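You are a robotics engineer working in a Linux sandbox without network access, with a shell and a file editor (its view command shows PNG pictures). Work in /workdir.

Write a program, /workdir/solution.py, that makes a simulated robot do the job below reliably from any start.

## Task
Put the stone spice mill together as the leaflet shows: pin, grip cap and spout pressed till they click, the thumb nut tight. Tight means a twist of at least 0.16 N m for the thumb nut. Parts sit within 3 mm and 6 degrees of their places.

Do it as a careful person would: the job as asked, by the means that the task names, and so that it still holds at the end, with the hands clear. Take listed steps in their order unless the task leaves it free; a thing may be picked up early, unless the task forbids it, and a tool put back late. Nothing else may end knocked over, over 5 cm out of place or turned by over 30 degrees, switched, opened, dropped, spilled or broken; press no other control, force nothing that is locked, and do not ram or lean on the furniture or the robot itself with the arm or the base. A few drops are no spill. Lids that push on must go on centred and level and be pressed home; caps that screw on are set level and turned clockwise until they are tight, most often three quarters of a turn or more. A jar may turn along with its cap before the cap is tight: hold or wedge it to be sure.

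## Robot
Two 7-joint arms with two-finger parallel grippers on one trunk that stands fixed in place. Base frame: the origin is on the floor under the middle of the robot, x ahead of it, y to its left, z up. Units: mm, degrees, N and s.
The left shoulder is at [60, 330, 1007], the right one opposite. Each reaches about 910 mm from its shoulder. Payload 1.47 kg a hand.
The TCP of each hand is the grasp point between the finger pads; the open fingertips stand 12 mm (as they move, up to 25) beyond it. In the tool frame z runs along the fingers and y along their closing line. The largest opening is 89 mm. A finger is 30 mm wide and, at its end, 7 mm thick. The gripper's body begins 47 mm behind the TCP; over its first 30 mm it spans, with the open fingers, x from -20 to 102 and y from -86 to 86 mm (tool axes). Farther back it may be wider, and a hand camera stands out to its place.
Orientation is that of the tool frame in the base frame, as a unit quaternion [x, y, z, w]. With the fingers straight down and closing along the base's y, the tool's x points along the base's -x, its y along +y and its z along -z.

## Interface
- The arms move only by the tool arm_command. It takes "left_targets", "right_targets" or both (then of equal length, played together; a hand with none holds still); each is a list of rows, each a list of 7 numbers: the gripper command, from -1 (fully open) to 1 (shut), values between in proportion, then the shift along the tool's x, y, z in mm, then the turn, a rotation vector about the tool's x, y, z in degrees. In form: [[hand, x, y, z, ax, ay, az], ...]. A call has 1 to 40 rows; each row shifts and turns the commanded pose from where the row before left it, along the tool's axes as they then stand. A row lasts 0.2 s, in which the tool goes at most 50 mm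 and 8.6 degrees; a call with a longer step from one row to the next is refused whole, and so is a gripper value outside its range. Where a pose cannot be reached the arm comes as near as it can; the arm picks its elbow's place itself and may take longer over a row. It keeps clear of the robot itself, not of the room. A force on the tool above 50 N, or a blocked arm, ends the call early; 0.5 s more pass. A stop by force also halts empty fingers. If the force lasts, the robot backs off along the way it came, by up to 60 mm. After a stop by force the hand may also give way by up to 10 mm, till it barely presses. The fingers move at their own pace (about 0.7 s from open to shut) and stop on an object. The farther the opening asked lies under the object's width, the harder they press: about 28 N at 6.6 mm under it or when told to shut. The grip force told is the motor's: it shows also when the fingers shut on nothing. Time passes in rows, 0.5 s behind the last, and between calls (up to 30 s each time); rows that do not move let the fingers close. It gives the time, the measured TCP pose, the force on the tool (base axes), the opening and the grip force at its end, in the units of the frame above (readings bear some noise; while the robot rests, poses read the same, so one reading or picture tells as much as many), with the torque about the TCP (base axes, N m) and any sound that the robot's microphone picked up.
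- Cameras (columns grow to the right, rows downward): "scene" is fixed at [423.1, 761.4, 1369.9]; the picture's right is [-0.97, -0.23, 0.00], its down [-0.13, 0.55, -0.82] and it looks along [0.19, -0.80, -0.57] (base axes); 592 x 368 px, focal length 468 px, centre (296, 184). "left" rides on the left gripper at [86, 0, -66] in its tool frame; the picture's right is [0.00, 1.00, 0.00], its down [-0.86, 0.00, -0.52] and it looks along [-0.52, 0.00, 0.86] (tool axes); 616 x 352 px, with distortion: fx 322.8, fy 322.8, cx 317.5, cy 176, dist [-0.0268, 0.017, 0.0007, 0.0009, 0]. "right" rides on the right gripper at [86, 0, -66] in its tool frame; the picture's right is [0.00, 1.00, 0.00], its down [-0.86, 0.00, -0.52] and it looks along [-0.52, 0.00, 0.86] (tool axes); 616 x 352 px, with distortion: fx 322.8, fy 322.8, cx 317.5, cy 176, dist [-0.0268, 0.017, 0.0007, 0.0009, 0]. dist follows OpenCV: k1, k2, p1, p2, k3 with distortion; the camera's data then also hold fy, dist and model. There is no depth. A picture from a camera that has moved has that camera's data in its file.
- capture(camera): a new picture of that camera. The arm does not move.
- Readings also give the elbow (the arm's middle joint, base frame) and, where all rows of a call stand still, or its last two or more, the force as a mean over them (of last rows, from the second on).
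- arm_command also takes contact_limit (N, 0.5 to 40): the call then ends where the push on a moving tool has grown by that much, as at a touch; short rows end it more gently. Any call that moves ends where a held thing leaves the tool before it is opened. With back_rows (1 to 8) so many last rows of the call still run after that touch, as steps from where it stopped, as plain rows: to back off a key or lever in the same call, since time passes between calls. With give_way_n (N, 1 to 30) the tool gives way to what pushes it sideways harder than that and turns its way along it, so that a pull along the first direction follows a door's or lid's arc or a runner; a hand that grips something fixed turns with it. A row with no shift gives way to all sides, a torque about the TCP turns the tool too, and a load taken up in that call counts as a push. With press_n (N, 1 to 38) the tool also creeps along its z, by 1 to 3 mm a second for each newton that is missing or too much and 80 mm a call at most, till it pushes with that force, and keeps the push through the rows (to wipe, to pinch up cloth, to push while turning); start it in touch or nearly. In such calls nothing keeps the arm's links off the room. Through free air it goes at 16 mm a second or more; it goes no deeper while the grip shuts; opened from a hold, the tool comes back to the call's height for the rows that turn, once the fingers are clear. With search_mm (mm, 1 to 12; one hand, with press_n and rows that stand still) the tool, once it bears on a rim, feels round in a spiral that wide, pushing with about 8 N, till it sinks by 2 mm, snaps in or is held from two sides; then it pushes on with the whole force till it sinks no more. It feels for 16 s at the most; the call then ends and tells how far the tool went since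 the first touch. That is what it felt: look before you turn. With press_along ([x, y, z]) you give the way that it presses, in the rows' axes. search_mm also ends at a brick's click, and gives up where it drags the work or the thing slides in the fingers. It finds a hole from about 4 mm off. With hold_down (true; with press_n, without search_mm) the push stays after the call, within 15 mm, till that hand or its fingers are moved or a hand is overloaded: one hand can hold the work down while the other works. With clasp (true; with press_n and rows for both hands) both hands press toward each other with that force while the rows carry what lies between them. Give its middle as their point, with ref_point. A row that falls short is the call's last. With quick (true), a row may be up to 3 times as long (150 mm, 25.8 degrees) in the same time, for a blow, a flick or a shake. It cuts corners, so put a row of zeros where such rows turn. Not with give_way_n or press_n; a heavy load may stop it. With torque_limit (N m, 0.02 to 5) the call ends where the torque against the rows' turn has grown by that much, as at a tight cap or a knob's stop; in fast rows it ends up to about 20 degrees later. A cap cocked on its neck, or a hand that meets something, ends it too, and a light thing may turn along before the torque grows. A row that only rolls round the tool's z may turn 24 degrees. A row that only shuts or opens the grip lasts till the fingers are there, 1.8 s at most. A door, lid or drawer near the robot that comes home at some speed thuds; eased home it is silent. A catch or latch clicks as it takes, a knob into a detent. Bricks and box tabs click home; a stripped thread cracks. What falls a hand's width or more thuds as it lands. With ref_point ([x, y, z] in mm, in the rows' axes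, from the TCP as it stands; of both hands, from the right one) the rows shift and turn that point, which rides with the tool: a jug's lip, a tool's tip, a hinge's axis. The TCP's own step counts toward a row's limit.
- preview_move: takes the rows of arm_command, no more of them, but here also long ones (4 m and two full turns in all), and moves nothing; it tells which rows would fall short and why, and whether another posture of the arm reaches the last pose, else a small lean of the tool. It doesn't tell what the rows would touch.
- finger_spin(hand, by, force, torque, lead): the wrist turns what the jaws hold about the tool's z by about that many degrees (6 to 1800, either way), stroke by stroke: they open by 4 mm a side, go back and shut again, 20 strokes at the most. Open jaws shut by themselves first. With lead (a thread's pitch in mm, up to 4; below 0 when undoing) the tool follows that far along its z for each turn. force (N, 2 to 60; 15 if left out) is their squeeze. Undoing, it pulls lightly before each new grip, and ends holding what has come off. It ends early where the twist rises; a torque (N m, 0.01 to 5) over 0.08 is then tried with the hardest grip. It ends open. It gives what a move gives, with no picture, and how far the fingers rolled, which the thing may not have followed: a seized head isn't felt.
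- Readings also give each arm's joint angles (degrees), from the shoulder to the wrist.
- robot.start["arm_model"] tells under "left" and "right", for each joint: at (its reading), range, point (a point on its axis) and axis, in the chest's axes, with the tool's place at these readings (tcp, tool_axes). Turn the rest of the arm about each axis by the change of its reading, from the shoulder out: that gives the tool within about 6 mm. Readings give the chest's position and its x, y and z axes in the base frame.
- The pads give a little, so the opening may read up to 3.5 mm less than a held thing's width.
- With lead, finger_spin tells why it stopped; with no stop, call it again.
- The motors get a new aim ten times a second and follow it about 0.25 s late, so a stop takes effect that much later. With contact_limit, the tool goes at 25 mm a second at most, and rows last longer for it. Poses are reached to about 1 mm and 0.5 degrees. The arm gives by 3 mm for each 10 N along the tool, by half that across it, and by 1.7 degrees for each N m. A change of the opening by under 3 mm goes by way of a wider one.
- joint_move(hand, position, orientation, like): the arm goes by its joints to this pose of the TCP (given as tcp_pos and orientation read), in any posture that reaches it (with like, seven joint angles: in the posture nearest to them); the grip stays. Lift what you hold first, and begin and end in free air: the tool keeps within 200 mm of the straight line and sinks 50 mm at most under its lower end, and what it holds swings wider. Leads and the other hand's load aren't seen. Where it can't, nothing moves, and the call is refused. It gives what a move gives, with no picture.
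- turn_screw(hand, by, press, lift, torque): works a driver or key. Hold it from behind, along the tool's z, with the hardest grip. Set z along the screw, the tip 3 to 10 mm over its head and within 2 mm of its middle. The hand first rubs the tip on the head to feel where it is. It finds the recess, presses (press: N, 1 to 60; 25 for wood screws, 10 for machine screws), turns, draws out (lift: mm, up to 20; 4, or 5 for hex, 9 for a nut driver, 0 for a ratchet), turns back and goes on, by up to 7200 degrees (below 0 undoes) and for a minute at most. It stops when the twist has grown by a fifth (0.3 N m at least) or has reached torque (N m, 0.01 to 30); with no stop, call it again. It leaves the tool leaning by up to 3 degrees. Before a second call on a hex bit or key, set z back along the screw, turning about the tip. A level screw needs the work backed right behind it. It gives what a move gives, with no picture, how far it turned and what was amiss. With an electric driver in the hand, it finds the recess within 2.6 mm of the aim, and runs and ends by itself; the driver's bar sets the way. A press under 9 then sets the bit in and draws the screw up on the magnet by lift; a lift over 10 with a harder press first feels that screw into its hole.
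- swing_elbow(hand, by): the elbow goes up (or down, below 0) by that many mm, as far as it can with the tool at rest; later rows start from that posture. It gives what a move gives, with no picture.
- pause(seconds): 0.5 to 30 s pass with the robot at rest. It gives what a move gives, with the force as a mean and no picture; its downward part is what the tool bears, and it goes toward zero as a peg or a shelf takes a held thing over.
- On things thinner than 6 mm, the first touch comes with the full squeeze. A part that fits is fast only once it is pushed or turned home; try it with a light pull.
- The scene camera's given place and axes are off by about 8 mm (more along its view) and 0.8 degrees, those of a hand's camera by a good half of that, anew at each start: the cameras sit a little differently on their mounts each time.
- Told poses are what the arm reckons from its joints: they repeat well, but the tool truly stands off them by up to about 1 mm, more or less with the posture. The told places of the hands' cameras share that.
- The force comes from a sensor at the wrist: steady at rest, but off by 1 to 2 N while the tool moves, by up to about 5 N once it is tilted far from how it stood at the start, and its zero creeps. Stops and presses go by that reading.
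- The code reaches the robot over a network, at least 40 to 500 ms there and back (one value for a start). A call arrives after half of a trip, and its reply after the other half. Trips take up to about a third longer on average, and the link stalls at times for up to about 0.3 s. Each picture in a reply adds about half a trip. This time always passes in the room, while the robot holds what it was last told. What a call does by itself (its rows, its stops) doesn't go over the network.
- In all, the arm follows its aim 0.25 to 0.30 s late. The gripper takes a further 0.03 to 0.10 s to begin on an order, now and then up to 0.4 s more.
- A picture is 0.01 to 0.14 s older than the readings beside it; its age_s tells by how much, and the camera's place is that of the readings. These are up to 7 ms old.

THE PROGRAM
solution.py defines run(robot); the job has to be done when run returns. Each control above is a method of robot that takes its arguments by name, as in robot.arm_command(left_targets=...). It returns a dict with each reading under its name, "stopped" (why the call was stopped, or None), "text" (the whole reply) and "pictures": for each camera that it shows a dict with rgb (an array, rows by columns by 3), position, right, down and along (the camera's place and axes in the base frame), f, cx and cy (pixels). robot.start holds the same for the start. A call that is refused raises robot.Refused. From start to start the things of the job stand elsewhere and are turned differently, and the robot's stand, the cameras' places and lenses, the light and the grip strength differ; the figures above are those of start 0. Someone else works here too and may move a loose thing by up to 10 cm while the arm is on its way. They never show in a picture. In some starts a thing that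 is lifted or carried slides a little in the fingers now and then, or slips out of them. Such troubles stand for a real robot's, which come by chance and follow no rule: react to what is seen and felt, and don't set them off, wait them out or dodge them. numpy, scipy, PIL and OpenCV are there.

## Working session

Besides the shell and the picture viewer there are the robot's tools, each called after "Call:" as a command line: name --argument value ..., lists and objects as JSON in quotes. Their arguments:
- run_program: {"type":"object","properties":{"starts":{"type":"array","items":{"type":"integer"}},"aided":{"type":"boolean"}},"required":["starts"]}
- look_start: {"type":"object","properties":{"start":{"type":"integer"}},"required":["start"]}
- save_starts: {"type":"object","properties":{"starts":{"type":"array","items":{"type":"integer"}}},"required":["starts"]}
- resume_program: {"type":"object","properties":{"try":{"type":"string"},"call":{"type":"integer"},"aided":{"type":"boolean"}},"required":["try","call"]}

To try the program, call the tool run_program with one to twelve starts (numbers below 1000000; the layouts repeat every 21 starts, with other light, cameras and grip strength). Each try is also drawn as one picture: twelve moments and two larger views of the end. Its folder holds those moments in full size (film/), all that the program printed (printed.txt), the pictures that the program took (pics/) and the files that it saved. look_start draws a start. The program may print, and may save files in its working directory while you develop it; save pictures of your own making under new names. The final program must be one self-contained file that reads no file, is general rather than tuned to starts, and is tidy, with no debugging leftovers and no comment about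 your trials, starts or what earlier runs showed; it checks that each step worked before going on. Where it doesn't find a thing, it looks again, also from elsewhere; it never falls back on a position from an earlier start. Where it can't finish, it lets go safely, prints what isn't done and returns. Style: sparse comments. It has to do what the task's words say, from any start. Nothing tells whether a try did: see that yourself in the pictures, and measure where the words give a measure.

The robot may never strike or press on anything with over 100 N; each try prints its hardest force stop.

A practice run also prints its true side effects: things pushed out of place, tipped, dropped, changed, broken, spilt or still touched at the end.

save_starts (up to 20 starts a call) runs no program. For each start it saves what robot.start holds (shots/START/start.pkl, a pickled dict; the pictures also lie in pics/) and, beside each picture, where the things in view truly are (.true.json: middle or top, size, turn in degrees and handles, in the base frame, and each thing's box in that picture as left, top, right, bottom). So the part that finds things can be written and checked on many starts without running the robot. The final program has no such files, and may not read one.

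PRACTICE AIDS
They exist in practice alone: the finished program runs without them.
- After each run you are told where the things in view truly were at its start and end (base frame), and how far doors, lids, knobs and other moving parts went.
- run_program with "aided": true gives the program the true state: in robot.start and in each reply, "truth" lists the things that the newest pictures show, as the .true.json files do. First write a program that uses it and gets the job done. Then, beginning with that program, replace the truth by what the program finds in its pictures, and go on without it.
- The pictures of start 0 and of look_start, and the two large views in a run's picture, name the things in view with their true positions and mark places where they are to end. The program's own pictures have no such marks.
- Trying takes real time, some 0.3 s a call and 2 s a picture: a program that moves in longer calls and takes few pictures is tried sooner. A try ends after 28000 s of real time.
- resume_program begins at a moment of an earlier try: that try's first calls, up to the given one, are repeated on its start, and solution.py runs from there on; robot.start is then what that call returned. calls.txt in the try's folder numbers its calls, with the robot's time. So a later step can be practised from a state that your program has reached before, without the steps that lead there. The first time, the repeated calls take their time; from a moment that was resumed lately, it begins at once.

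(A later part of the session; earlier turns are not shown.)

```bash
cd /workdir/dev; cat 30_hand.py 40_plan.py
```

```text
class Trouble(Exception):
    """A step did not work out as planned."""


class Hand:
    def __init__(self, robot, name, world):
        self.robot, self.name, self.world = robot, name, world
        self.side = 1 if name == "left" else -1
        start = robot.start
        self.shoulder = np.add(start["chest position"], start["arm_model"][name]["point"][0])
        self.asked, self.parked, self.clicked = FULL_OPEN, False, False
        self.part = self.hold = self.span = self.table_tint = None
        self.mount = MOUNT
        self.note(start)
        self.aim = self.tool

    def note(self, reply):
        place, orientation, self.force, self.torque, self.joints = (
            np.array(reply[f"{self.name}_{key}"], float) for key in ("tcp_pos", "orientation", "wrist_force", "torque", "joint angles"))
        self.tool = Frame(place, Rotation.from_quat(orientation).as_matrix())
        self.width, self.stopped = float(reply[f"{self.name}_gripper_width"]), reply.get("stopped")
        self.clicked |= bool(re.search("heard:.*(snap|click)", reply.get("text", "")))
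        NOTE(self, reply)

    def look(self):
        reply = self.robot.capture(camera=self.name)
        SAVE(self, reply)
        return View(reply["pictures"][self.name], self)

    def radial(self, p):
        return np.degrees(np.arctan2(p[1] - self.shoulder[1], p[0] - self.shoulder[0]))

    def bearing(self, tool):
        return wrap(tool.heading - self.radial(tool.p))

    def stretch(self, tool):
        return np.linalg.norm(wrist_of(tool, self.shoulder)[0] - self.shoulder)

    def balls(self, tool, width, load=False):
        balls = [carried(tool, hand_balls(round(min(width, FULL_OPEN)))), arm_balls(tool, self.shoulder)]
        if load and self.part:
            balls.append(carried(tool @ self.hold, part_balls(self.part)))
        return np.vstack(balls)

    def strain(self, tool, solids, width, rise):
        """How awkward a pose is that is reached from straight above; infinite where it cannot be had."""
        bearing, stretch = abs(self.bearing(tool)), max(self.stretch(tool), self.stretch(tool + rise * UP))
        if bearing > 130 or not 250 < stretch < FULL_SPAN:
            return np.inf
        balls = self.balls(tool, width)
        gap = self.world.gap(balls, solids)
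        if gap < 1:
            return np.inf
        across = max(0, -self.side * tool.p[1] - 60) / 25
        return (2.5 * max(0, 5 - gap) + self.world.overhang(balls) / 8 + (bearing / 70) ** 2 + across
                + max(0, stretch - 600) / 15 + max(0, stretch - EASY_SPAN) + self.parked / 2)

    def line(self, a, b, step=30, swing=7):
        """Poses from a to b; the wrist rolls the way round that its last joint allows."""
        bearing = self.bearing(a)
        if a is self.aim:
            bearing = self.side * self.joints[6] + wrap(bearing - self.side * self.joints[6])
        begin, end = self.radial(a.p) + bearing, self.radial(b.p) + self.bearing(b)
        if abs(wrap(end - begin)) < 10:
            end = begin + wrap(end - begin)
        start = spin(-begin) @ a.R
        lean = turn_of(start.T @ spin(-end) @ b.R)
        angle = abs(end - begin) + np.linalg.norm(lean)
        count = int(max(1, np.ceil(np.linalg.norm(b.p - a.p) / step), np.ceil(angle / swing)))
        return [Frame(a.p + (b.p - a.p) * t, spin(begin + (end - begin) * t) @ start @ turn(lean * t))
                for t in np.arange(1, count + 1) / count]

    def send(self, steps, **options):
        """Plays steps of the tool; tells whether they were stopped. Raises Trouble when the held part is gone."""
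        rows = [[float(np.clip(1 - 2 * self.asked / FULL_OPEN, -1, 1)), *map(float, step)] for step in steps]
        for i in range(0, len(rows), 40):
            self.note(self.robot.arm_command(**{f"{self.name}_targets": rows[i:i + 40]}, **options))
            TRACE(self, rows[i:i + 40], options)
            if self.stopped:
                break
        if self.stopped or "press_n" in options or self.miss(self.aim) > 3:
            self.aim = self.tool
        if self.part and self.width < self.span - 4.5:
            name, self.part = self.part, None
            self.world.last_seen[name] = self.tool.p
            raise Trouble(f"the {TITLES[name]} slipped out of the fingers")
        return bool(self.stopped)

    def follow(self, poses, wait=0, rest=0, **options):
        steps, most = [], 3 if options.get("quick") else 1
        for pose in poses:
            shift, swing = self.aim.R.T @ (pose.p - self.aim.p), turn_of(self.aim.R.T @ pose.R)
            count = int(max(1, np.ceil(np.linalg.norm(shift) / 45 / most), np.ceil(np.linalg.norm(swing) / 8.4 / most)))
            steps += [[*turn(swing * k / count).T @ shift / count, *swing / count] for k in range(count)]
            self.aim = pose
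        return self.send([STILL] * wait + steps + [STILL] * rest, **options)

    def move(self, goal, step=15, **options):
        return self.follow(self.line(self.aim, goal, step), **options)

    def descend(self, goal, careful=(0,), limit=5):
        """Goes over the goal and straight down to it, slowly near the careful heights; tells whether it touched."""
        height = self.aim.p[2] - goal.p[2]
        poses = self.line(self.aim, goal + height * UP, 4, 2)
        while height > 0:
            height = max(0, height - (1.5 if any(-3 < height - h < 7 for h in careful) else 4.5))
            poses.append(goal + height * UP)
        return self.follow(poses, contact_limit=limit)

    def press(self, force, poses=(), **options):
        return self.follow(poses, rest=5, press_n=force, press_along=(self.tool.R.T @ -UP).tolist(), **options)

    def rise(self, height, step=12):
        self.move(self.within_reach(self.aim + height * UP, FULL_SPAN), step, rest=2)

    def miss(self, goal):
        return np.linalg.norm(goal.p - self.tool.p) + np.linalg.norm(turn_of(goal.R.T @ self.tool.R))

    def open_to(self, width, rows=2):
        self.asked = width
        self.send([STILL] * rows)

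    def within_reach(self, tool, span=EASY_SPAN):
        for _ in range(4):
            excess = self.stretch(tool) - span
            if excess <= 0:
                break
            tool = tool + (excess + 1) * unit((self.shoulder - tool.p) * [1, 1, 0])
        return tool

    def ways(self, goal):
        """Ways up, across and down to the goal, the lowest first."""
        here, low = self.aim, max(self.aim.p[2], goal.p[2])
        if np.linalg.norm((goal.p - here.p)[:2]) > 50:
            low = max(low, self.world.table_z + (70 if self.part else 140))
        else:
            yield [here, goal]
        for height, back in [*product((0, 25, 50, 80, 120, 170, 230), [0]), *product((60, 150, 260), [120])]:
            up = [Frame([*t.p[:2], low + height], t.R) for t in (here, goal)]
            inward = [t + back * unit((self.shoulder - t.p) * [1, 1, 0]) for t in up if back]
            yield [here, up[0], *inward, up[1], goal]

    def path(self, stops, step, swing):
        span = max(EASY_SPAN, self.stretch(stops[0]), self.stretch(stops[-1]))
        return [self.within_reach(t, span + 0.5) for a, b in zip(stops, stops[1:]) if np.any(a.p != b.p) or b is stops[-1]
                for t in self.line(a, b, step, swing)]

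    def route(self, goal):
        solids, width, best = self.world.solids(), max(self.width, self.asked), (-3, None)
        ends = [(t.p[:2], min(4, self.world.gap(self.balls(t, width, True), solids)) - 1) for t in (self.aim, goal)]
        for stops in self.ways(goal):
            slack = 0
            for t in self.path(stops, 12, 5):
                need = min(18, *[gap + 0.2 * np.linalg.norm(t.p[:2] - p) for p, gap in ends])
                slack = min(slack, self.world.gap(self.balls(t, width, True), solids) - need)
                if slack <= best[0]:
                    break
            best = max(best, (slack, stops), key=first)
            if slack >= 0:
                break
        if best[1] is None:
            raise Trouble(f"the {self.name} hand has no free way")
        return best[1]

    def travel(self, goal):
        self.parked, step = False, 25 if self.part else 40
        poses = self.path(self.route(goal), step, 7)
        poses[-1:] = self.line(poses[-2] if len(poses) > 1 else self.aim, goal, step / 3, 3)
        if self.follow(poses, rest=2):
            raise Trouble(f"the {self.name} hand was stopped on its way")
        if self.miss(goal) > 3:
            self.move(goal, rest=2)
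        if self.miss(goal) > 8:
            raise Trouble(f"the {self.name} hand fell short")

    def park(self):
        if not self.parked:
            self.travel(Frame([350, self.side * 400, self.world.table_z + 300], attitude(0, 10)))
            self.parked = True


Grasp = namedtuple("Grasp", "cost hand width point tool key")
Landing = namedtuple("Landing", "cost place")
DROPS = {"steel": (0, 4, 8, 12), "leather": (0, 4, 8, 12, 18)}
ROOM_TO_GRASP, ROOM_TO_RELEASE = 14, 9


def leaning(lean):
    return ((lean - 14) / 12) ** 2


class Planner:
    """Chooses the hand and its poses so that a part is taken and set down within reach and clear of all else."""

    def __init__(self, scene, hands):
        self.scene, self.hands, self.fine = scene, hands, False

    def leans(self):
        return range(0, 49, 3 if self.fine else 7)

    def headings(self):
        return range(0, 360, 5 if self.fine else 15)

    def rise(self, name, at):
        """How far a part has to be raised there to be in free air."""
        seated = np.linalg.norm((self.scene.seat(name).p - at.p) * [1, 1, 0.1]) < 8
        return 22 + (SEATS[name][2] if seated else 15 * (name == "pin"))

    def grasps(self, name, at, holds=None):
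        solids, rise, found = self.scene.solids(), self.rise(name, at), []
        for hand, (index, (width, point, headings, penalty)), lean in product(self.hands, enumerate(holds or HOLDS[name]), self.leans()):
            for heading in headings or self.headings():
                tool = grasp_at(at @ point, width, at.yaw + heading, lean)
                cost = hand.strain(tool, solids, width + ROOM_TO_GRASP, rise) + penalty + leaning(lean)
                if cost < np.inf:
                    found.append(Grasp(cost, hand, width, point, tool, (hand.name, index, lean, heading * (name in KEYED))))
        return sorted(found, key=first)

    def landing(self, name, hand, hold, width, goal):
        """The best frame in which the hand lets go of the part at its goal."""
        solids, rise, best = self.scene.solids([name]), self.rise(name, goal), Landing(np.inf, None)
        for drop in DROPS.get(name, (0,)):
            if drop / 2 > best.cost:
                break
            yaws = range(0, 360, KEYED[name]) if name in KEYED else self.headings()
            places = [Frame(goal.p + drop * UP, goal.R @ spin(yaw)) for yaw in yaws]
            costs = [hand.strain(at @ hold.inverse, solids, width + ROOM_TO_RELEASE, rise - drop) + drop / 2 for at in places]
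            best = min(best, *map(Landing, costs, places), key=first)
        return best

    def transfer(self, name, goal, grasps=None):
        """The cost of the best direct way to take the part to the goal, and its grasp."""
        at, best, known = self.scene.things[name], (np.inf, None), {}
        for grasp in self.grasps(name, at) if grasps is None else grasps:
            if grasp.cost >= best[0]:
                break
            if grasp.key not in known:
                known[grasp.key] = self.landing(name, grasp.hand, grasp.tool.inverse @ at, grasp.width, goal).cost
            best = min(best, (grasp.cost + known[grasp.key], grasp), key=first)
        return best

    def free_spots(self, name, near):
        """Places on the table with room round the part, the roomiest and nearest first."""
        scene, (_, _, length, width, radius, _) = self.scene, SOLIDS[name][0]
        radius += np.hypot(length, width)
        axes = [np.arange(a, b, 10) for a, b in zip(scene.corners.min(0), scene.corners.max(0))]
        grid = np.stack(np.meshgrid(*axes, scene.table_z), -1).reshape(-1, 3)
        room = np.min([outside(grid, solid) for solid in scene.solids([name])] + [scene.inset(grid) + 5], 0) - radius
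        far = np.min([np.linalg.norm((grid - hand.shoulder)[:, :2], axis=1) for hand in self.hands], 0)
        cost = np.linalg.norm(grid - near, axis=1) / 25 + np.maximum(0, far - 620) / 4 - np.minimum(room, 55)
        spots = []
        for index in np.argsort(cost):
            if room[index] > 12 and far[index] > 380 and all(np.linalg.norm(grid[index] - other) > 70 for other in spots):
                spots.append(grid[index])
        return spots

    def onward(self, name, at, goal):
        """What the direct way to the goal would cost if the part stood in that frame."""
        before, self.scene.things[name] = self.scene.things[name], at
        cost = self.transfer(name, goal)[0]
        self.scene.things[name] = before
        return cost

    def relay(self, name, goal):
        """The cheapest way by a stop on the table: its cost, the first grasp and the stop."""
        at, best = self.scene.things[name], (np.inf, None, None)
        grasps = self.grasps(name, at)
        for spot in self.free_spots(name, (at.p + goal.p) / 2)[:7 if grasps else 0]:
            for yaw in range(0, KEYED.get(name, 1), 30):
                stop = Frame(spot, spin(yaw))
                cost, grasp = self.transfer(name, stop, grasps)
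                if cost < best[0]:
                    best = min(best, (cost + min(80, self.onward(name, stop, goal)) + 8, grasp, stop), key=first)
            if best[0] < 35:
                break
        return best

    def choose(self, name, goal):
        """The grasp for the part's next move, and the stop on the table if it needs one."""
        best = np.inf, None, None
        for self.fine in (False, True):
            best = min(best, (*self.transfer(name, goal), None), key=first)
            if best[0] > 25:
                best = min(best, self.relay(name, goal), key=first)
            if best[0] < 45:
                break
        LOG("plan", name, round(best[0], 1), best[1] and (best[1].key, round(best[1].hand.bearing(best[1].tool))), best[2] and best[2].p)
        if best[1] is None:
            raise Trouble(f"no hand can take the {TITLES[name]} to its place")
        return best[1:]

    def strokes(self, point):
        """The hand, lean and headings for the longest clockwise stroke on the nut."""
        solids, best = self.scene.solids(["nut"]), (np.inf,)
        for hand, lean in product(self.hands, range(0, 31, 6)):
            headings = hand.radial(point) + np.arange(130, -131, -5)
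            strains = np.array([hand.strain(grasp_at(point, 27, h, lean), solids, 27 + ROOM_TO_RELEASE, 25) for h in headings])
            for a, b in combinations(range(len(headings)), 2):
                best = min(best, (strains[a:b + 1].max() + lean / 10 + 500 / (b - a), hand, lean, headings[a], headings[b]), key=first)
        if best[0] == np.inf:
            raise Trouble("no hand can turn the thumb nut")
        return best[1:]
```

```bash
cd /workdir/dev; cat 50_job.py dbg.py lib.py
```

```text
LOOSE = ("stone", "rest", "cup", "sieve", "spout", "bar", "grip", "cap", "nut", "spacer", "pin", "steel", "leather")
CLICKS = {"pin": (0, 0, 76), "cap": (0, 0, 19), "spout": (-8, 0, 3)}
FAINT = {"pin": 0.1, "steel": 0.15}
TABLE_GUESS, NUT_TRAVEL, NUT_PITCH = 730.0, 7.5, 1.25


class Job:
    def __init__(self, robot):
        self.robot, self.scene = robot, Scene(TABLE_GUESS)
        self.hands = [Hand(robot, name, self.scene) for name in ("left", "right")]
        self.planner = Planner(self.scene, self.hands)
        self.placed, self.done = set(), []

    def use(self, hand):
        for other in self.hands:
            if other is not hand:
                other.park()
        return hand

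    def survey(self):
        scene, seen, fingers = self.scene, {}, {}
        for hand in self.hands:
            seen[hand] = []
            for x, y in ((400, 200), (600, 220), (780, 180)):
                hand.move(Frame([x, hand.side * y, 1050], attitude(0, 31)), step=40, rest=3)
                seen[hand].append(hand.look())
                if x == 600:
                    fingers[hand] = seen[hand][-1:]
                    for width in (45, 8):
                        hand.open_to(width, 6)
                        fingers[hand].append(hand.look())
                    hand.asked = FULL_OPEN
            hand.park()
            calibrate(hand, fingers[hand])
            hand.table_tint = table_tint(seen[hand], scene.table_z)
        views = sum(seen.values(), [])
        sure, mill = scene.find_mill([seen[hand][k] for k in (1, 2, 0) for hand in self.hands])
        if sure < 0.3:
            raise Trouble("the mill is not in sight")
        scene.table_z = np.mean([calibrate(hand, fingers[hand], seen[hand], mill).p[2] for hand in self.hands]) + 0.4
        scene.put("base", refine(views, "base", Frame([*mill.p[:2], scene.table_z], mill.R), [2, 2, 0, 0, 0, 2]))
        scene.find_table(views)
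        sure, leaflet = scene.find_leaflet(views)
        if sure > 0.6:
            scene.put("leaflet", leaflet)
        for name in [name for name in LOOSE if not scene.find(views, name)]:
            self.search(name)
        LOG("survey", round(scene.table_z, 1), ERR(scene))

    def search(self, name):
        """Looks for a thing from above, first where it was last seen, then over the whole table."""
        scene, views = self.scene, []
        centre = np.append(scene.corners.mean(0), scene.table_z)
        near = scene.last_seen.get(name, centre)
        spots = [centre + 0.6 * (np.append(p, scene.table_z) - centre)
                 for p in (*scene.corners, *(scene.corners + np.roll(scene.corners, 1, 0)) / 2)]
        for spot, shift in [(near, -60), (near, 60)] + [(p, 0) for p in sorted(spots, key=lambda p: np.linalg.norm(p - near))]:
            hand = min(self.hands, key=lambda hand: np.linalg.norm(spot - hand.shoulder) + 80 * hand.parked)
            heading = hand.radial(spot)
            place = spot + spin(heading) @ [-70, shift, 0]
            self.use(hand).asked = FULL_OPEN
            hand.travel(hand.within_reach(Frame([*place[:2], scene.table_z + 300], attitude(heading, 31))))
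            views.append(hand.look())
            if scene.find(views[-3:], name):
                return
        raise Trouble(f"the {TITLES[name]} is not in sight")

    def follow_mill(self, view):
        """Measures the mill and what is on it anew; tells whether it is still about where it was."""
        scene, before = self.scene, self.scene.things["base"]
        found, sure = scene.track(view, "base", before, within=10, height=0.5)
        LOG(" mill", (found.p - before.p).round(1), round(wrap(found.yaw - before.yaw), 1), round(sure, 2))
        if sure < 0.4:
            return False
        scene.put("base", found)
        return True

    def follow_others(self, view, skip):
        for name in LOOSE:
            if name in self.scene.things and name not in self.placed and name != skip and not self.scene.carriers.get(name):
                sure, share = judge([view], name, self.scene.things[name], self.scene.screens(name))
                if share > 0.8 and sure < 0.2 and self.scene.track(view, name, self.scene.things[name])[1] < 0.25:
                    LOG(" lost sight of", name)
                    self.scene.find([view], name)

    def pick(self, name, grasp):
        scene, hand, at = self.scene, self.use(grasp.hand), self.scene.things[name]
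        hold, hand.asked = grasp.tool.inverse @ at, grasp.width + ROOM_TO_GRASP
        rise = self.planner.rise(name, at)
        hand.travel(hand.within_reach(grasp.tool + max(rise, SOLIDS[name][-1][5] - grasp.point[2] + 15) * UP, FULL_SPAN))
        view = hand.look()
        found, sure = scene.track(view, name, at, swing=6 * (name in KEYED))
        LOG(" pick", name, (found.p - at.p).round(1), round(wrap(found.yaw - at.yaw), 1), round(sure, 2), OFF(name, found))
        if sure < FAINT.get(name, 0.3):
            if not scene.find([view], name):
                scene.take(name)
            raise Trouble(f"the {TITLES[name]} is no longer where it was")
        scene.put(name, found)
        self.follow_others(view, name)
        tool = found @ hold.inverse
        if scene.gap(hand.balls(tool, hand.asked), scene.solids()) < -0.5:
            raise Trouble(f"the way to the {TITLES[name]} is blocked")
        hand.descend(tool - 2.5 * (0 < grasp.point[2] < 2) * UP)
        if hand.tool.p[2] > tool.p[2] + 2.5:
            raise Trouble(f"the fingers met something beside the {TITLES[name]}")
        hand.open_to(0, 3)
        LOG(" shut", hand.width, (hand.tool.p - tool.p).round(1), hand.force)
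        if not -4.5 < hand.width - grasp.width < 3:
            scene.take(name)
            raise Trouble(f"the fingers missed the {TITLES[name]}")
        hand.part, hand.span, hand.hold = name, hand.width, centred(hand.tool.inverse @ found, hold, grasp.point)
        scene.take(name)
        hand.rise(rise, 8)

    def hover(self, hand, goal_now):
        """Brings the held part over its goal, as the picture there shows both; gives the frame to let go in."""
        scene, name = self.scene, hand.part
        for _ in range(4):
            goal = goal_now()
            place = self.planner.landing(name, hand, hand.hold, hand.span + 1.5, goal).place
            if place is None:
                raise Trouble(f"the {TITLES[name]} cannot be set down as it is held")
            above = Frame(goal.p + self.planner.rise(name, goal) * UP, place.R)
            hand.travel(above @ hand.hold.inverse)
            view, held = hand.look(), hand.tool @ hand.hold
            slid, sure = plumb(view, name, held, np.arange(-24, 13, 1.5), ())
            LOG(" held", name, (slid.p - held.p).round(1), round(sure, 2), OFF(name, held))
            if abs(slid.p[2] - held.p[2]) > 2 and sure > FAINT.get(name, 0.3):
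                hand.hold = hand.tool.inverse @ refine([view], name, slid, [0.5, 0.5, 2, 0.5, 0.5, name in KEYED])
                continue
            view.screens.append((SHAPES[name], held))
            if goal.p[2] > scene.table_z + 10 and not self.follow_seat(view, name):
                self.find_mill(hand)
                continue
            place = goal_now() @ goal.inverse @ place
            if np.linalg.norm((place.p - held.p)[:2]) < 6:
                return place
        raise Trouble(f"the place for the {TITLES[name]} could not be measured")

    def follow_seat(self, view, name):
        if not self.follow_mill(view):
            return False
        carrier = "stone" if name == "bar" else SEATS[name][0]
        if carrier != "base":
            before = self.scene.things[carrier]
            found, sure = self.scene.track(view, carrier, before, within=2, swing=3 * (carrier in KEYED))
            LOG(" on", carrier, (found.p - before.p).round(1), round(wrap(found.yaw - before.yaw), 1), round(sure, 2),
                (self.scene.things["base"].inverse @ found).p.round(1))
            if sure > 0.3:
                self.scene.put(carrier, found)
        return True

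    def find_mill(self, hand):
        scene = self.scene
        for back in (90, 160):
            heading = hand.radial(scene.things["base"].p)
            place = scene.things["base"].p - back * spin(heading)[:, 0] + 330 * UP
            R = spin(heading - hand.tool.heading) @ hand.tool.R if hand.part else attitude(heading, 31)
            hand.travel(hand.within_reach(Frame(place, R)))
            sure, mill = scene.find_mill([hand.look()])
            LOG(" mill found", round(sure, 2), mill and mill.p.round(1))
            if sure > 0.3:
                return scene.put("base", mill)
        raise Trouble("the mill is not in sight")

    def release(self, hand, at, rise):
        name, hand.part = hand.part, None
        hand.asked = hand.span + 1.5 + ROOM_TO_RELEASE
        self.scene.put(name, at)
        hand.move(hand.within_reach(hand.aim + rise * UP, FULL_SPAN), 12, wait=2, rest=2)

    def set_aside(self, hand, stop):
        name, place = hand.part, self.hover(hand, lambda: stop)
        drop = place.p[2] - stop.p[2]
        hand.descend(place @ hand.hold.inverse - (0 if drop else 3) * UP, (3,))
        self.release(hand, Frame(stop.p, place.R), SOLIDS[name][-1][5] + 15)

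    def insert(self, hand):
        """Lowers the held part onto its seat and lets it go there."""
        scene, name = self.scene, hand.part
        depth = SEATS[name][2]
        for _ in range(3):
            place = self.hover(hand, lambda: scene.seat(name))
            drop, hand.clicked = place.p[2] - scene.seat(name).p[2], False
            goal, beyond = place @ hand.hold.inverse, 0 if drop > 1 else 2.5
            short = lambda: hand.tool.p[2] - goal.p[2]
            hand.descend(goal - beyond * UP, (beyond, depth - drop + beyond))
            LOG(" down", name, (hand.tool.p - goal.p).round(1), hand.force, hand.clicked)
            for _ in range(2):
                if short() < (5 if name == "cap" else 2.5) or hand.clicked:
                    break
                if name == "bar" and short() < 13:
                    hand.press(4, [moved(hand.aim, [0, 0, 0, 0, 0, a], Frame(place.p)) for a in (1, 2, 3, 2, 1, 0, -1, -2, -3, -2, -1, 0)])
                else:
                    hand.press(8, search_mm=3)
                LOG(" felt", (hand.tool.p - goal.p).round(1), hand.force, hand.clicked)
            for force in (12, 18) if name in CLICKS and short() < 5 else ():
                if not hand.clicked:
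                    hand.press(force)
                    LOG(" pressed", force, (hand.tool.p - goal.p).round(1), hand.force, hand.clicked)
            if hand.clicked or short() < (5 if name in CLICKS else 2.5):
                break
            hand.rise(depth + 22 - short())
        else:
            raise Trouble(f"the {TITLES[name]} does not go on")
        if name == "stone":
            self.centre_stone(hand)
        at = Frame([*(hand.tool @ hand.hold).p[:2], place.p[2] - drop], place.R) if name in ("stone", "cup") else place - drop * UP
        self.release(hand, at, depth + 25)
        scene.carriers[name] = "stone" if name == "bar" else SEATS[name][0]
        self.placed.add(name)
        if hand.clicked and name in CLICKS:
            self.done.append(name)
        self.inspect(hand, name)

    def centre_stone(self, hand):
        """Nudges the stone, still held, until its eye is centred on the pin as the drive bar needs it."""
        scene = self.scene
        for _ in range(5):
            view, held = hand.look(), hand.tool @ hand.hold
            scene.put("stone", Frame([*held.p[:2], scene.seat("stone").p[2]], spin(held.yaw)))
            self.follow_mill(view)
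            found, sure = scene.track(view, "stone", scene.things["stone"], within=3)
            scene.take("stone")
            seat = scene.seat("stone")
            error = (seat.inverse @ found).p * [1, 1, 0]
            LOG(" centre", error.round(2), round(wrap(found.yaw - seat.yaw), 1), round(sure, 2), (found.p - held.p).round(1))
            if sure < 0.3:
                return
            hand.hold = hand.tool.inverse @ found
            if abs(error[0]) < 0.9 and abs(error[1]) < 0.45:
                return
            goal = hand.tool - seat.R @ error
            hand.follow([hand.aim + 3 * UP, goal + 3 * UP, goal + 3 * UP, goal + UP, goal], rest=1)

    def inspect(self, hand, name):
        view, at = hand.look(), self.scene.things[name]
        self.follow_mill(view)
        at = self.scene.things[name]
        found, sure = plumb(view, name, at, np.arange(-3, SEATS[name][2] + 4, 1.5), self.scene.screens(name))
        LOG(" placed", name, (found.p - at.p).round(1), round(sure, 2), OFF(name, at))

    def poke(self, name):
        """Presses a part home with the shut fingertips."""
        scene = self.scene
        point, solids = scene.things[name] @ CLICKS[name], scene.solids([name])
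        poses = [(hand, grasp_at(point, 0, heading, lean), lean) for hand in self.hands for lean in (4, 8, 12, 18, 24)
                 for heading in (scene.things[name].yaw + np.arange(0, 360, 180 if name == "spout" else 15))]
        cost, hand, tool = min(((hand.strain(tool + (name == "spout") * 17 * UP, solids, 0, 30) + lean / 3, hand, tool) for hand, tool, lean in poses), key=first)
        if cost == np.inf:
            raise Trouble(f"no hand can press on the {TITLES[name]}")
        self.use(hand).asked = 0
        hand.travel(tool + 40 * UP)
        before = scene.things[name]
        if not self.follow_seat(hand.look(), name):
            return self.find_mill(hand)
        tool, hand.clicked = scene.things[name] @ before.inverse @ tool, False
        hand.descend(tool - 2 * UP, (4,))
        for force in (15, 28):
            if not hand.clicked:
                hand.press(force)
                LOG(" poked", force, (hand.tool.p - tool.p).round(1), hand.force, hand.clicked)
        hand.rise(40)
        if not hand.clicked:
            raise Trouble(f"the {TITLES[name]} did not click")
        self.done.append(name)

    def screw(self):
        scene = self.scene
        point = lambda: scene.seat("nut").p + (5 - 0.0) * UP
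        hand, lean, start, end = self.planner.strokes(point())
        LOG("strokes", hand.name, lean, round(start), round(end))
        pose = lambda heading, sunk=0: grasp_at(point() - sunk * UP, 27, heading, lean)
        self.use(hand).asked = 27 + ROOM_TO_RELEASE
        hand.travel(pose(start) + 25 * UP)
        if not self.follow_mill(hand.look()):
            return self.find_mill(hand)
        hand.descend(pose(start))
        turned = 0
        while turned < 4000:
            hand.asked = 22.5
            headings = np.linspace(start, end, int((start - end) / 8) + 2)
            stopped = hand.follow([pose(h, (start - h) * NUT_PITCH / 360) for h in headings], wait=2, torque_limit=0.15)
            turned += (start - hand.tool.heading + 20) % 360 - 20
            LOG(" stroke", round(turned), stopped, hand.width, hand.force, hand.torque)
            if stopped:
                hand.asked = 0
                for _ in range(3):
                    here = hand.tool.heading
                    stopped = hand.follow([moved(hand.tool, [0, 0, 0, 0, 0, -a], Frame(point())) for a in np.arange(1, 25, 1)], wait=2, torque_limit=0.22)
                    LOG(" tighten", stopped, round(wrap(here - hand.tool.heading), 1), hand.width, hand.force, hand.torque)
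                if stopped:
                    break
            hand.asked = 27 + ROOM_TO_RELEASE
            here = start - ((start - hand.tool.heading + 20) % 360 - 20)
            hand.follow([pose(h) for h in np.linspace(here, start, int((start - here) / 20) + 2)], wait=2, rest=1, quick=True)
        hand.asked = 27 + ROOM_TO_RELEASE
        hand.move(hand.aim + 35 * UP, wait=2, rest=2)
        scene.put("nut", scene.seat("nut") - NUT_TRAVEL * UP)
        self.inspect(hand, "nut")
        self.done.append("nut")

    def advance(self, name):
        """Does the next thing that the part still needs."""
        if name in self.placed:
            if name in CLICKS:
                self.poke(name)
            elif name == "nut":
                self.screw()
            else:
                self.done.append(name)
        elif name not in self.scene.things:
            self.search(name)
        else:
            grasp, stop = self.planner.choose(name, self.scene.seat(name))
            self.pick(name, grasp)
            if stop:
                self.set_aside(grasp.hand, stop)
            else:
                self.insert(grasp.hand)

    def recover(self):
        """Empties the hands safely and lifts them clear."""
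        for hand in self.hands:
            if hand.parked:
                continue
            if not hand.part and hand.asked < hand.width:
                hand.open_to(min(hand.width + ROOM_TO_RELEASE, FULL_OPEN))
            hand.rise(np.clip(self.scene.table_z + 260 - hand.tool.p[2], 0, 90))
            for spot in self.planner.free_spots(hand.part, hand.tool.p)[:6] if hand.part else ():
                for yaw in range(0, KEYED.get(hand.part, 1), 30):
                    stop = Frame(spot, spin((hand.tool @ hand.hold).yaw + yaw))
                    if hand.part and self.planner.landing(hand.part, hand, hand.hold, hand.span + 1.5, stop).cost < 25:
                        self.set_aside(hand, stop)

    def assemble(self):
        for name in SEATS:
            troubles, shaken = 0, False
            for _ in range(25):
                try:
                    if shaken:
                        self.recover()
                        shaken = False
                    if name in self.done:
                        break
                    self.advance(name)
                except (Trouble, self.robot.Refused) as trouble:
                    print(f"{TITLES[name]}: {trouble}")
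                    LOG("TROUBLE", name, trouble)
                    troubles, shaken = troubles + 1, True
                    if troubles > 7:
                        break
            if name not in self.done:
                raise Trouble(f"the {TITLES[name]} could not be fitted")


def run(robot):
    job = Job(robot)
    try:
        job.survey()
        job.assemble()
    except (Trouble, robot.Refused) as trouble:
        print(f"Stopped: {trouble}.")
    for step in (job.recover, *(hand.park for hand in job.hands)):
        with suppress(Trouble, robot.Refused):
            step()
    left = [TITLES[name] for name in SEATS if name not in job.done]
    print(f"Not done: {', '.join(left)}." if left else "The mill is assembled.")

import pickle as _pk, time as _tm
_N=[0]; _C=[0]; _TR={}; _T=[0.0]; _ON=[True]
def NOTE(h,r): h.reply=r; _T[0]=r['time_s']
def TRACE(h, rows, opt):
    r=h.reply; _C[0]+=1
    extra=[l[:110] for l in r['text'].split('\n') if not l.startswith(('time_s','left_','right_','chest','left joints','right joints'))]
    opt={k:v for k,v in opt.items() if k!='press_along'}
    with open('trace.txt','a') as f:
        f.write(f"#{_C[0]} {r['time_s']:.1f} {h.name[0]} n{len(rows)} {opt} p{np.round(h.tool.p,1)} hd{h.tool.heading:.0f} ln{180-h.tool.tilt:.0f} miss{h.miss(h.aim):.1f} F{h.force} T{h.torque} w{h.width} g{r[h.name+'_grip_force']} q{h.joints.round().astype(int).tolist()} {extra}\n")
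def LOG(*a):
    if not _ON[0]: return
    with open('trace.txt','a') as f: print('##',*a,file=f)
    with open('log.txt','a') as f: print(f'{_T[0]:.0f}s #{_C[0]} p{_N[0]-1}',*a,file=f)
NAMES={'spice mill base':'base','top millstone':'stone','brass spacer':'spacer','drive bar':'bar','steel washer':'steel','leather washer':'leather','mill grip':'grip','flour cup':'cup','flour sieve':'sieve','pivot pin':'pin','thumb nut':'nut','grip cap':'cap','flour spout':'spout','parts rest':'rest','spice mill leaflet':'leaflet'}
def from_truth(T):
    out={}
    for t in T:
        n=NAMES.get(t['name'])
        if n:
            f=Frame([*t['centre'][:2],t['foot_top_z'][0]],spin(t['yaw']))
            if n=='base': f=f@Frame([-35,0,0])
            f.true_tilt=t.get('tilt'); out[n]=f
    return out
def OFF(name,at):
    t=_TR.get(name)
    return '' if t is None else f'true{(t.p-at.p).round(1)}'+(f' yaw{wrap(t.yaw-at.yaw,KEYED[name]):.1f}' if name in KEYED else '')+(f' tilt{t.true_tilt}' if t.true_tilt else '')
def ERR(W): return {n:round(float(np.linalg.norm(_TR[n].p-a.p)),1) for n,a in W.things.items() if n in _TR and n!='leaflet'}
def SAVE(h,o):
    _C[0]+=1; _TR.update(from_truth(o.get('truth') or []))
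    o=dict(o); o['mount']=(h.mount.p,h.mount.R); o['tint']=h.table_tint; W=h.world
    o['world']=({k:(f.p,f.R) for k,f in W.things.items()},W.corners,W.table_z,dict(W.carriers)); o['held']=h.part and (h.part,h.hold.p,h.hold.R)
    P=dict(o['pictures'][h.name]); P['png']=cv2.imencode('.png',P.pop('rgb'))[1]; o['pictures']={h.name:P}
    o['last']={k:v for k,v in h.reply.items() if k not in('pictures','truth')}
    _pk.dump(o,open(f'p{_N[0]:03d}.pkl','wb')); _N[0]+=1
import os,glob,pickle,json,sys,time
_d=os.path.dirname(os.path.abspath(__file__))
for _f in sorted(glob.glob(_d+'/[0-9][0-9]_*.py')): exec(compile(open(_f).read(),_f,'exec'))
exec(open(_d+'/dbg.py').read())
from off import show
_ON[0]=False
np.set_printoptions(precision=2,suppress=True,linewidth=170)
NOMINAL=Frame([86,0,-66],Rotation.from_matrix(np.array([[0,1,0],[-0.8563,0,-0.5165],[-0.5165,0,0.8563]]).T).as_matrix())
BA=json.load(open(_d+'/ba.json'))
try: CAL=json.load(open(_d+'/cal.json'))
except Exception: CAL=BA
class FH:
    def __init__(s,name,cal=None):
        s.name=name; s.part=None; s.mount=NOMINAL if cal is None else NOMINAL@Frame(cal[3:6],turn(cal[:3]))
def load(f,hand=None,own=False):
    f=sorted(glob.glob(f))[0]; o=pickle.load(open(f,'rb')); n=list(o['pictures'])[0]; P=dict(o['pictures'][n]); P['rgb']=cv2.imdecode(P['png'],1)
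    s=f.split('start')[1].split('/')[0]; h=hand or FH(n,CAL.get(s+n)); l=o['last']
    if own or (hand is None and s+n not in CAL): h.mount=Frame(*o['mount'])
    h.tool=Frame(l[n+'_tcp_pos'],Rotation.from_quat(l[n+'_orientation']).as_matrix()); h.width=float(l[n+'_gripper_width'])
    v=View(P,h); v.truth=from_truth(o.get('truth',[])); v.o=o; v.file=f; return v
def draw(v,items,sc=2,box=None,gamma=.8):
    im=(255*(v.rgb[...,::-1]/255)**gamma).astype(np.uint8); uvs=[]
    for it in items:
        uvs.append(it if isinstance(it,np.ndarray) else v.project(it[1]@v.outline(*it)[0]))
    if box is None: x0,y0,x1,y1=0,0,*v.size
    else:
        c=np.vstack(uvs[:1]); c=(c.min(0)+c.max(0))/2 if len(c) else v.size/2
        x0,y0=np.clip(np.round(c-box).astype(int),0,np.maximum(v.size-2*box,0)); x1,y1=x0+2*box,y0+2*box
    im=cv2.resize(im[y0:y1,x0:x1],None,fx=sc,fy=sc,interpolation=cv2.INTER_CUBIC)
    for k,uv in enumerate(uvs):
        for u in np.round((uv-[x0,y0]+.5)*sc-.5).astype(int):
            if 0<=u[0]<im.shape[1]-1 and 0<=u[1]<im.shape[0]-1: im[u[1]:u[1]+2,u[0]:u[0]+2]=[(0,255,0),(255,0,255),(255,255,0),(0,0,255)][k%4]
    return im
def pic(run,s,k):
    """A saved picture of a job run, with the world as the program knew it."""
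    f=glob.glob(f'/workdir/runs/{run:03d}_start{s}/p{k:03d}.pkl')[0]; v=load(f,own=True); o=v.o; v.hand.table_tint=o['tint']
    th,c,z,car=o['world']; W=Scene(z); W.corners=c; W.things={n:Frame(*x) for n,x in th.items()}; W.carriers=dict(car)
    v.held=o['held'] and (o['held'][0],v.tool@Frame(*o['held'][1:])); return v,W
```

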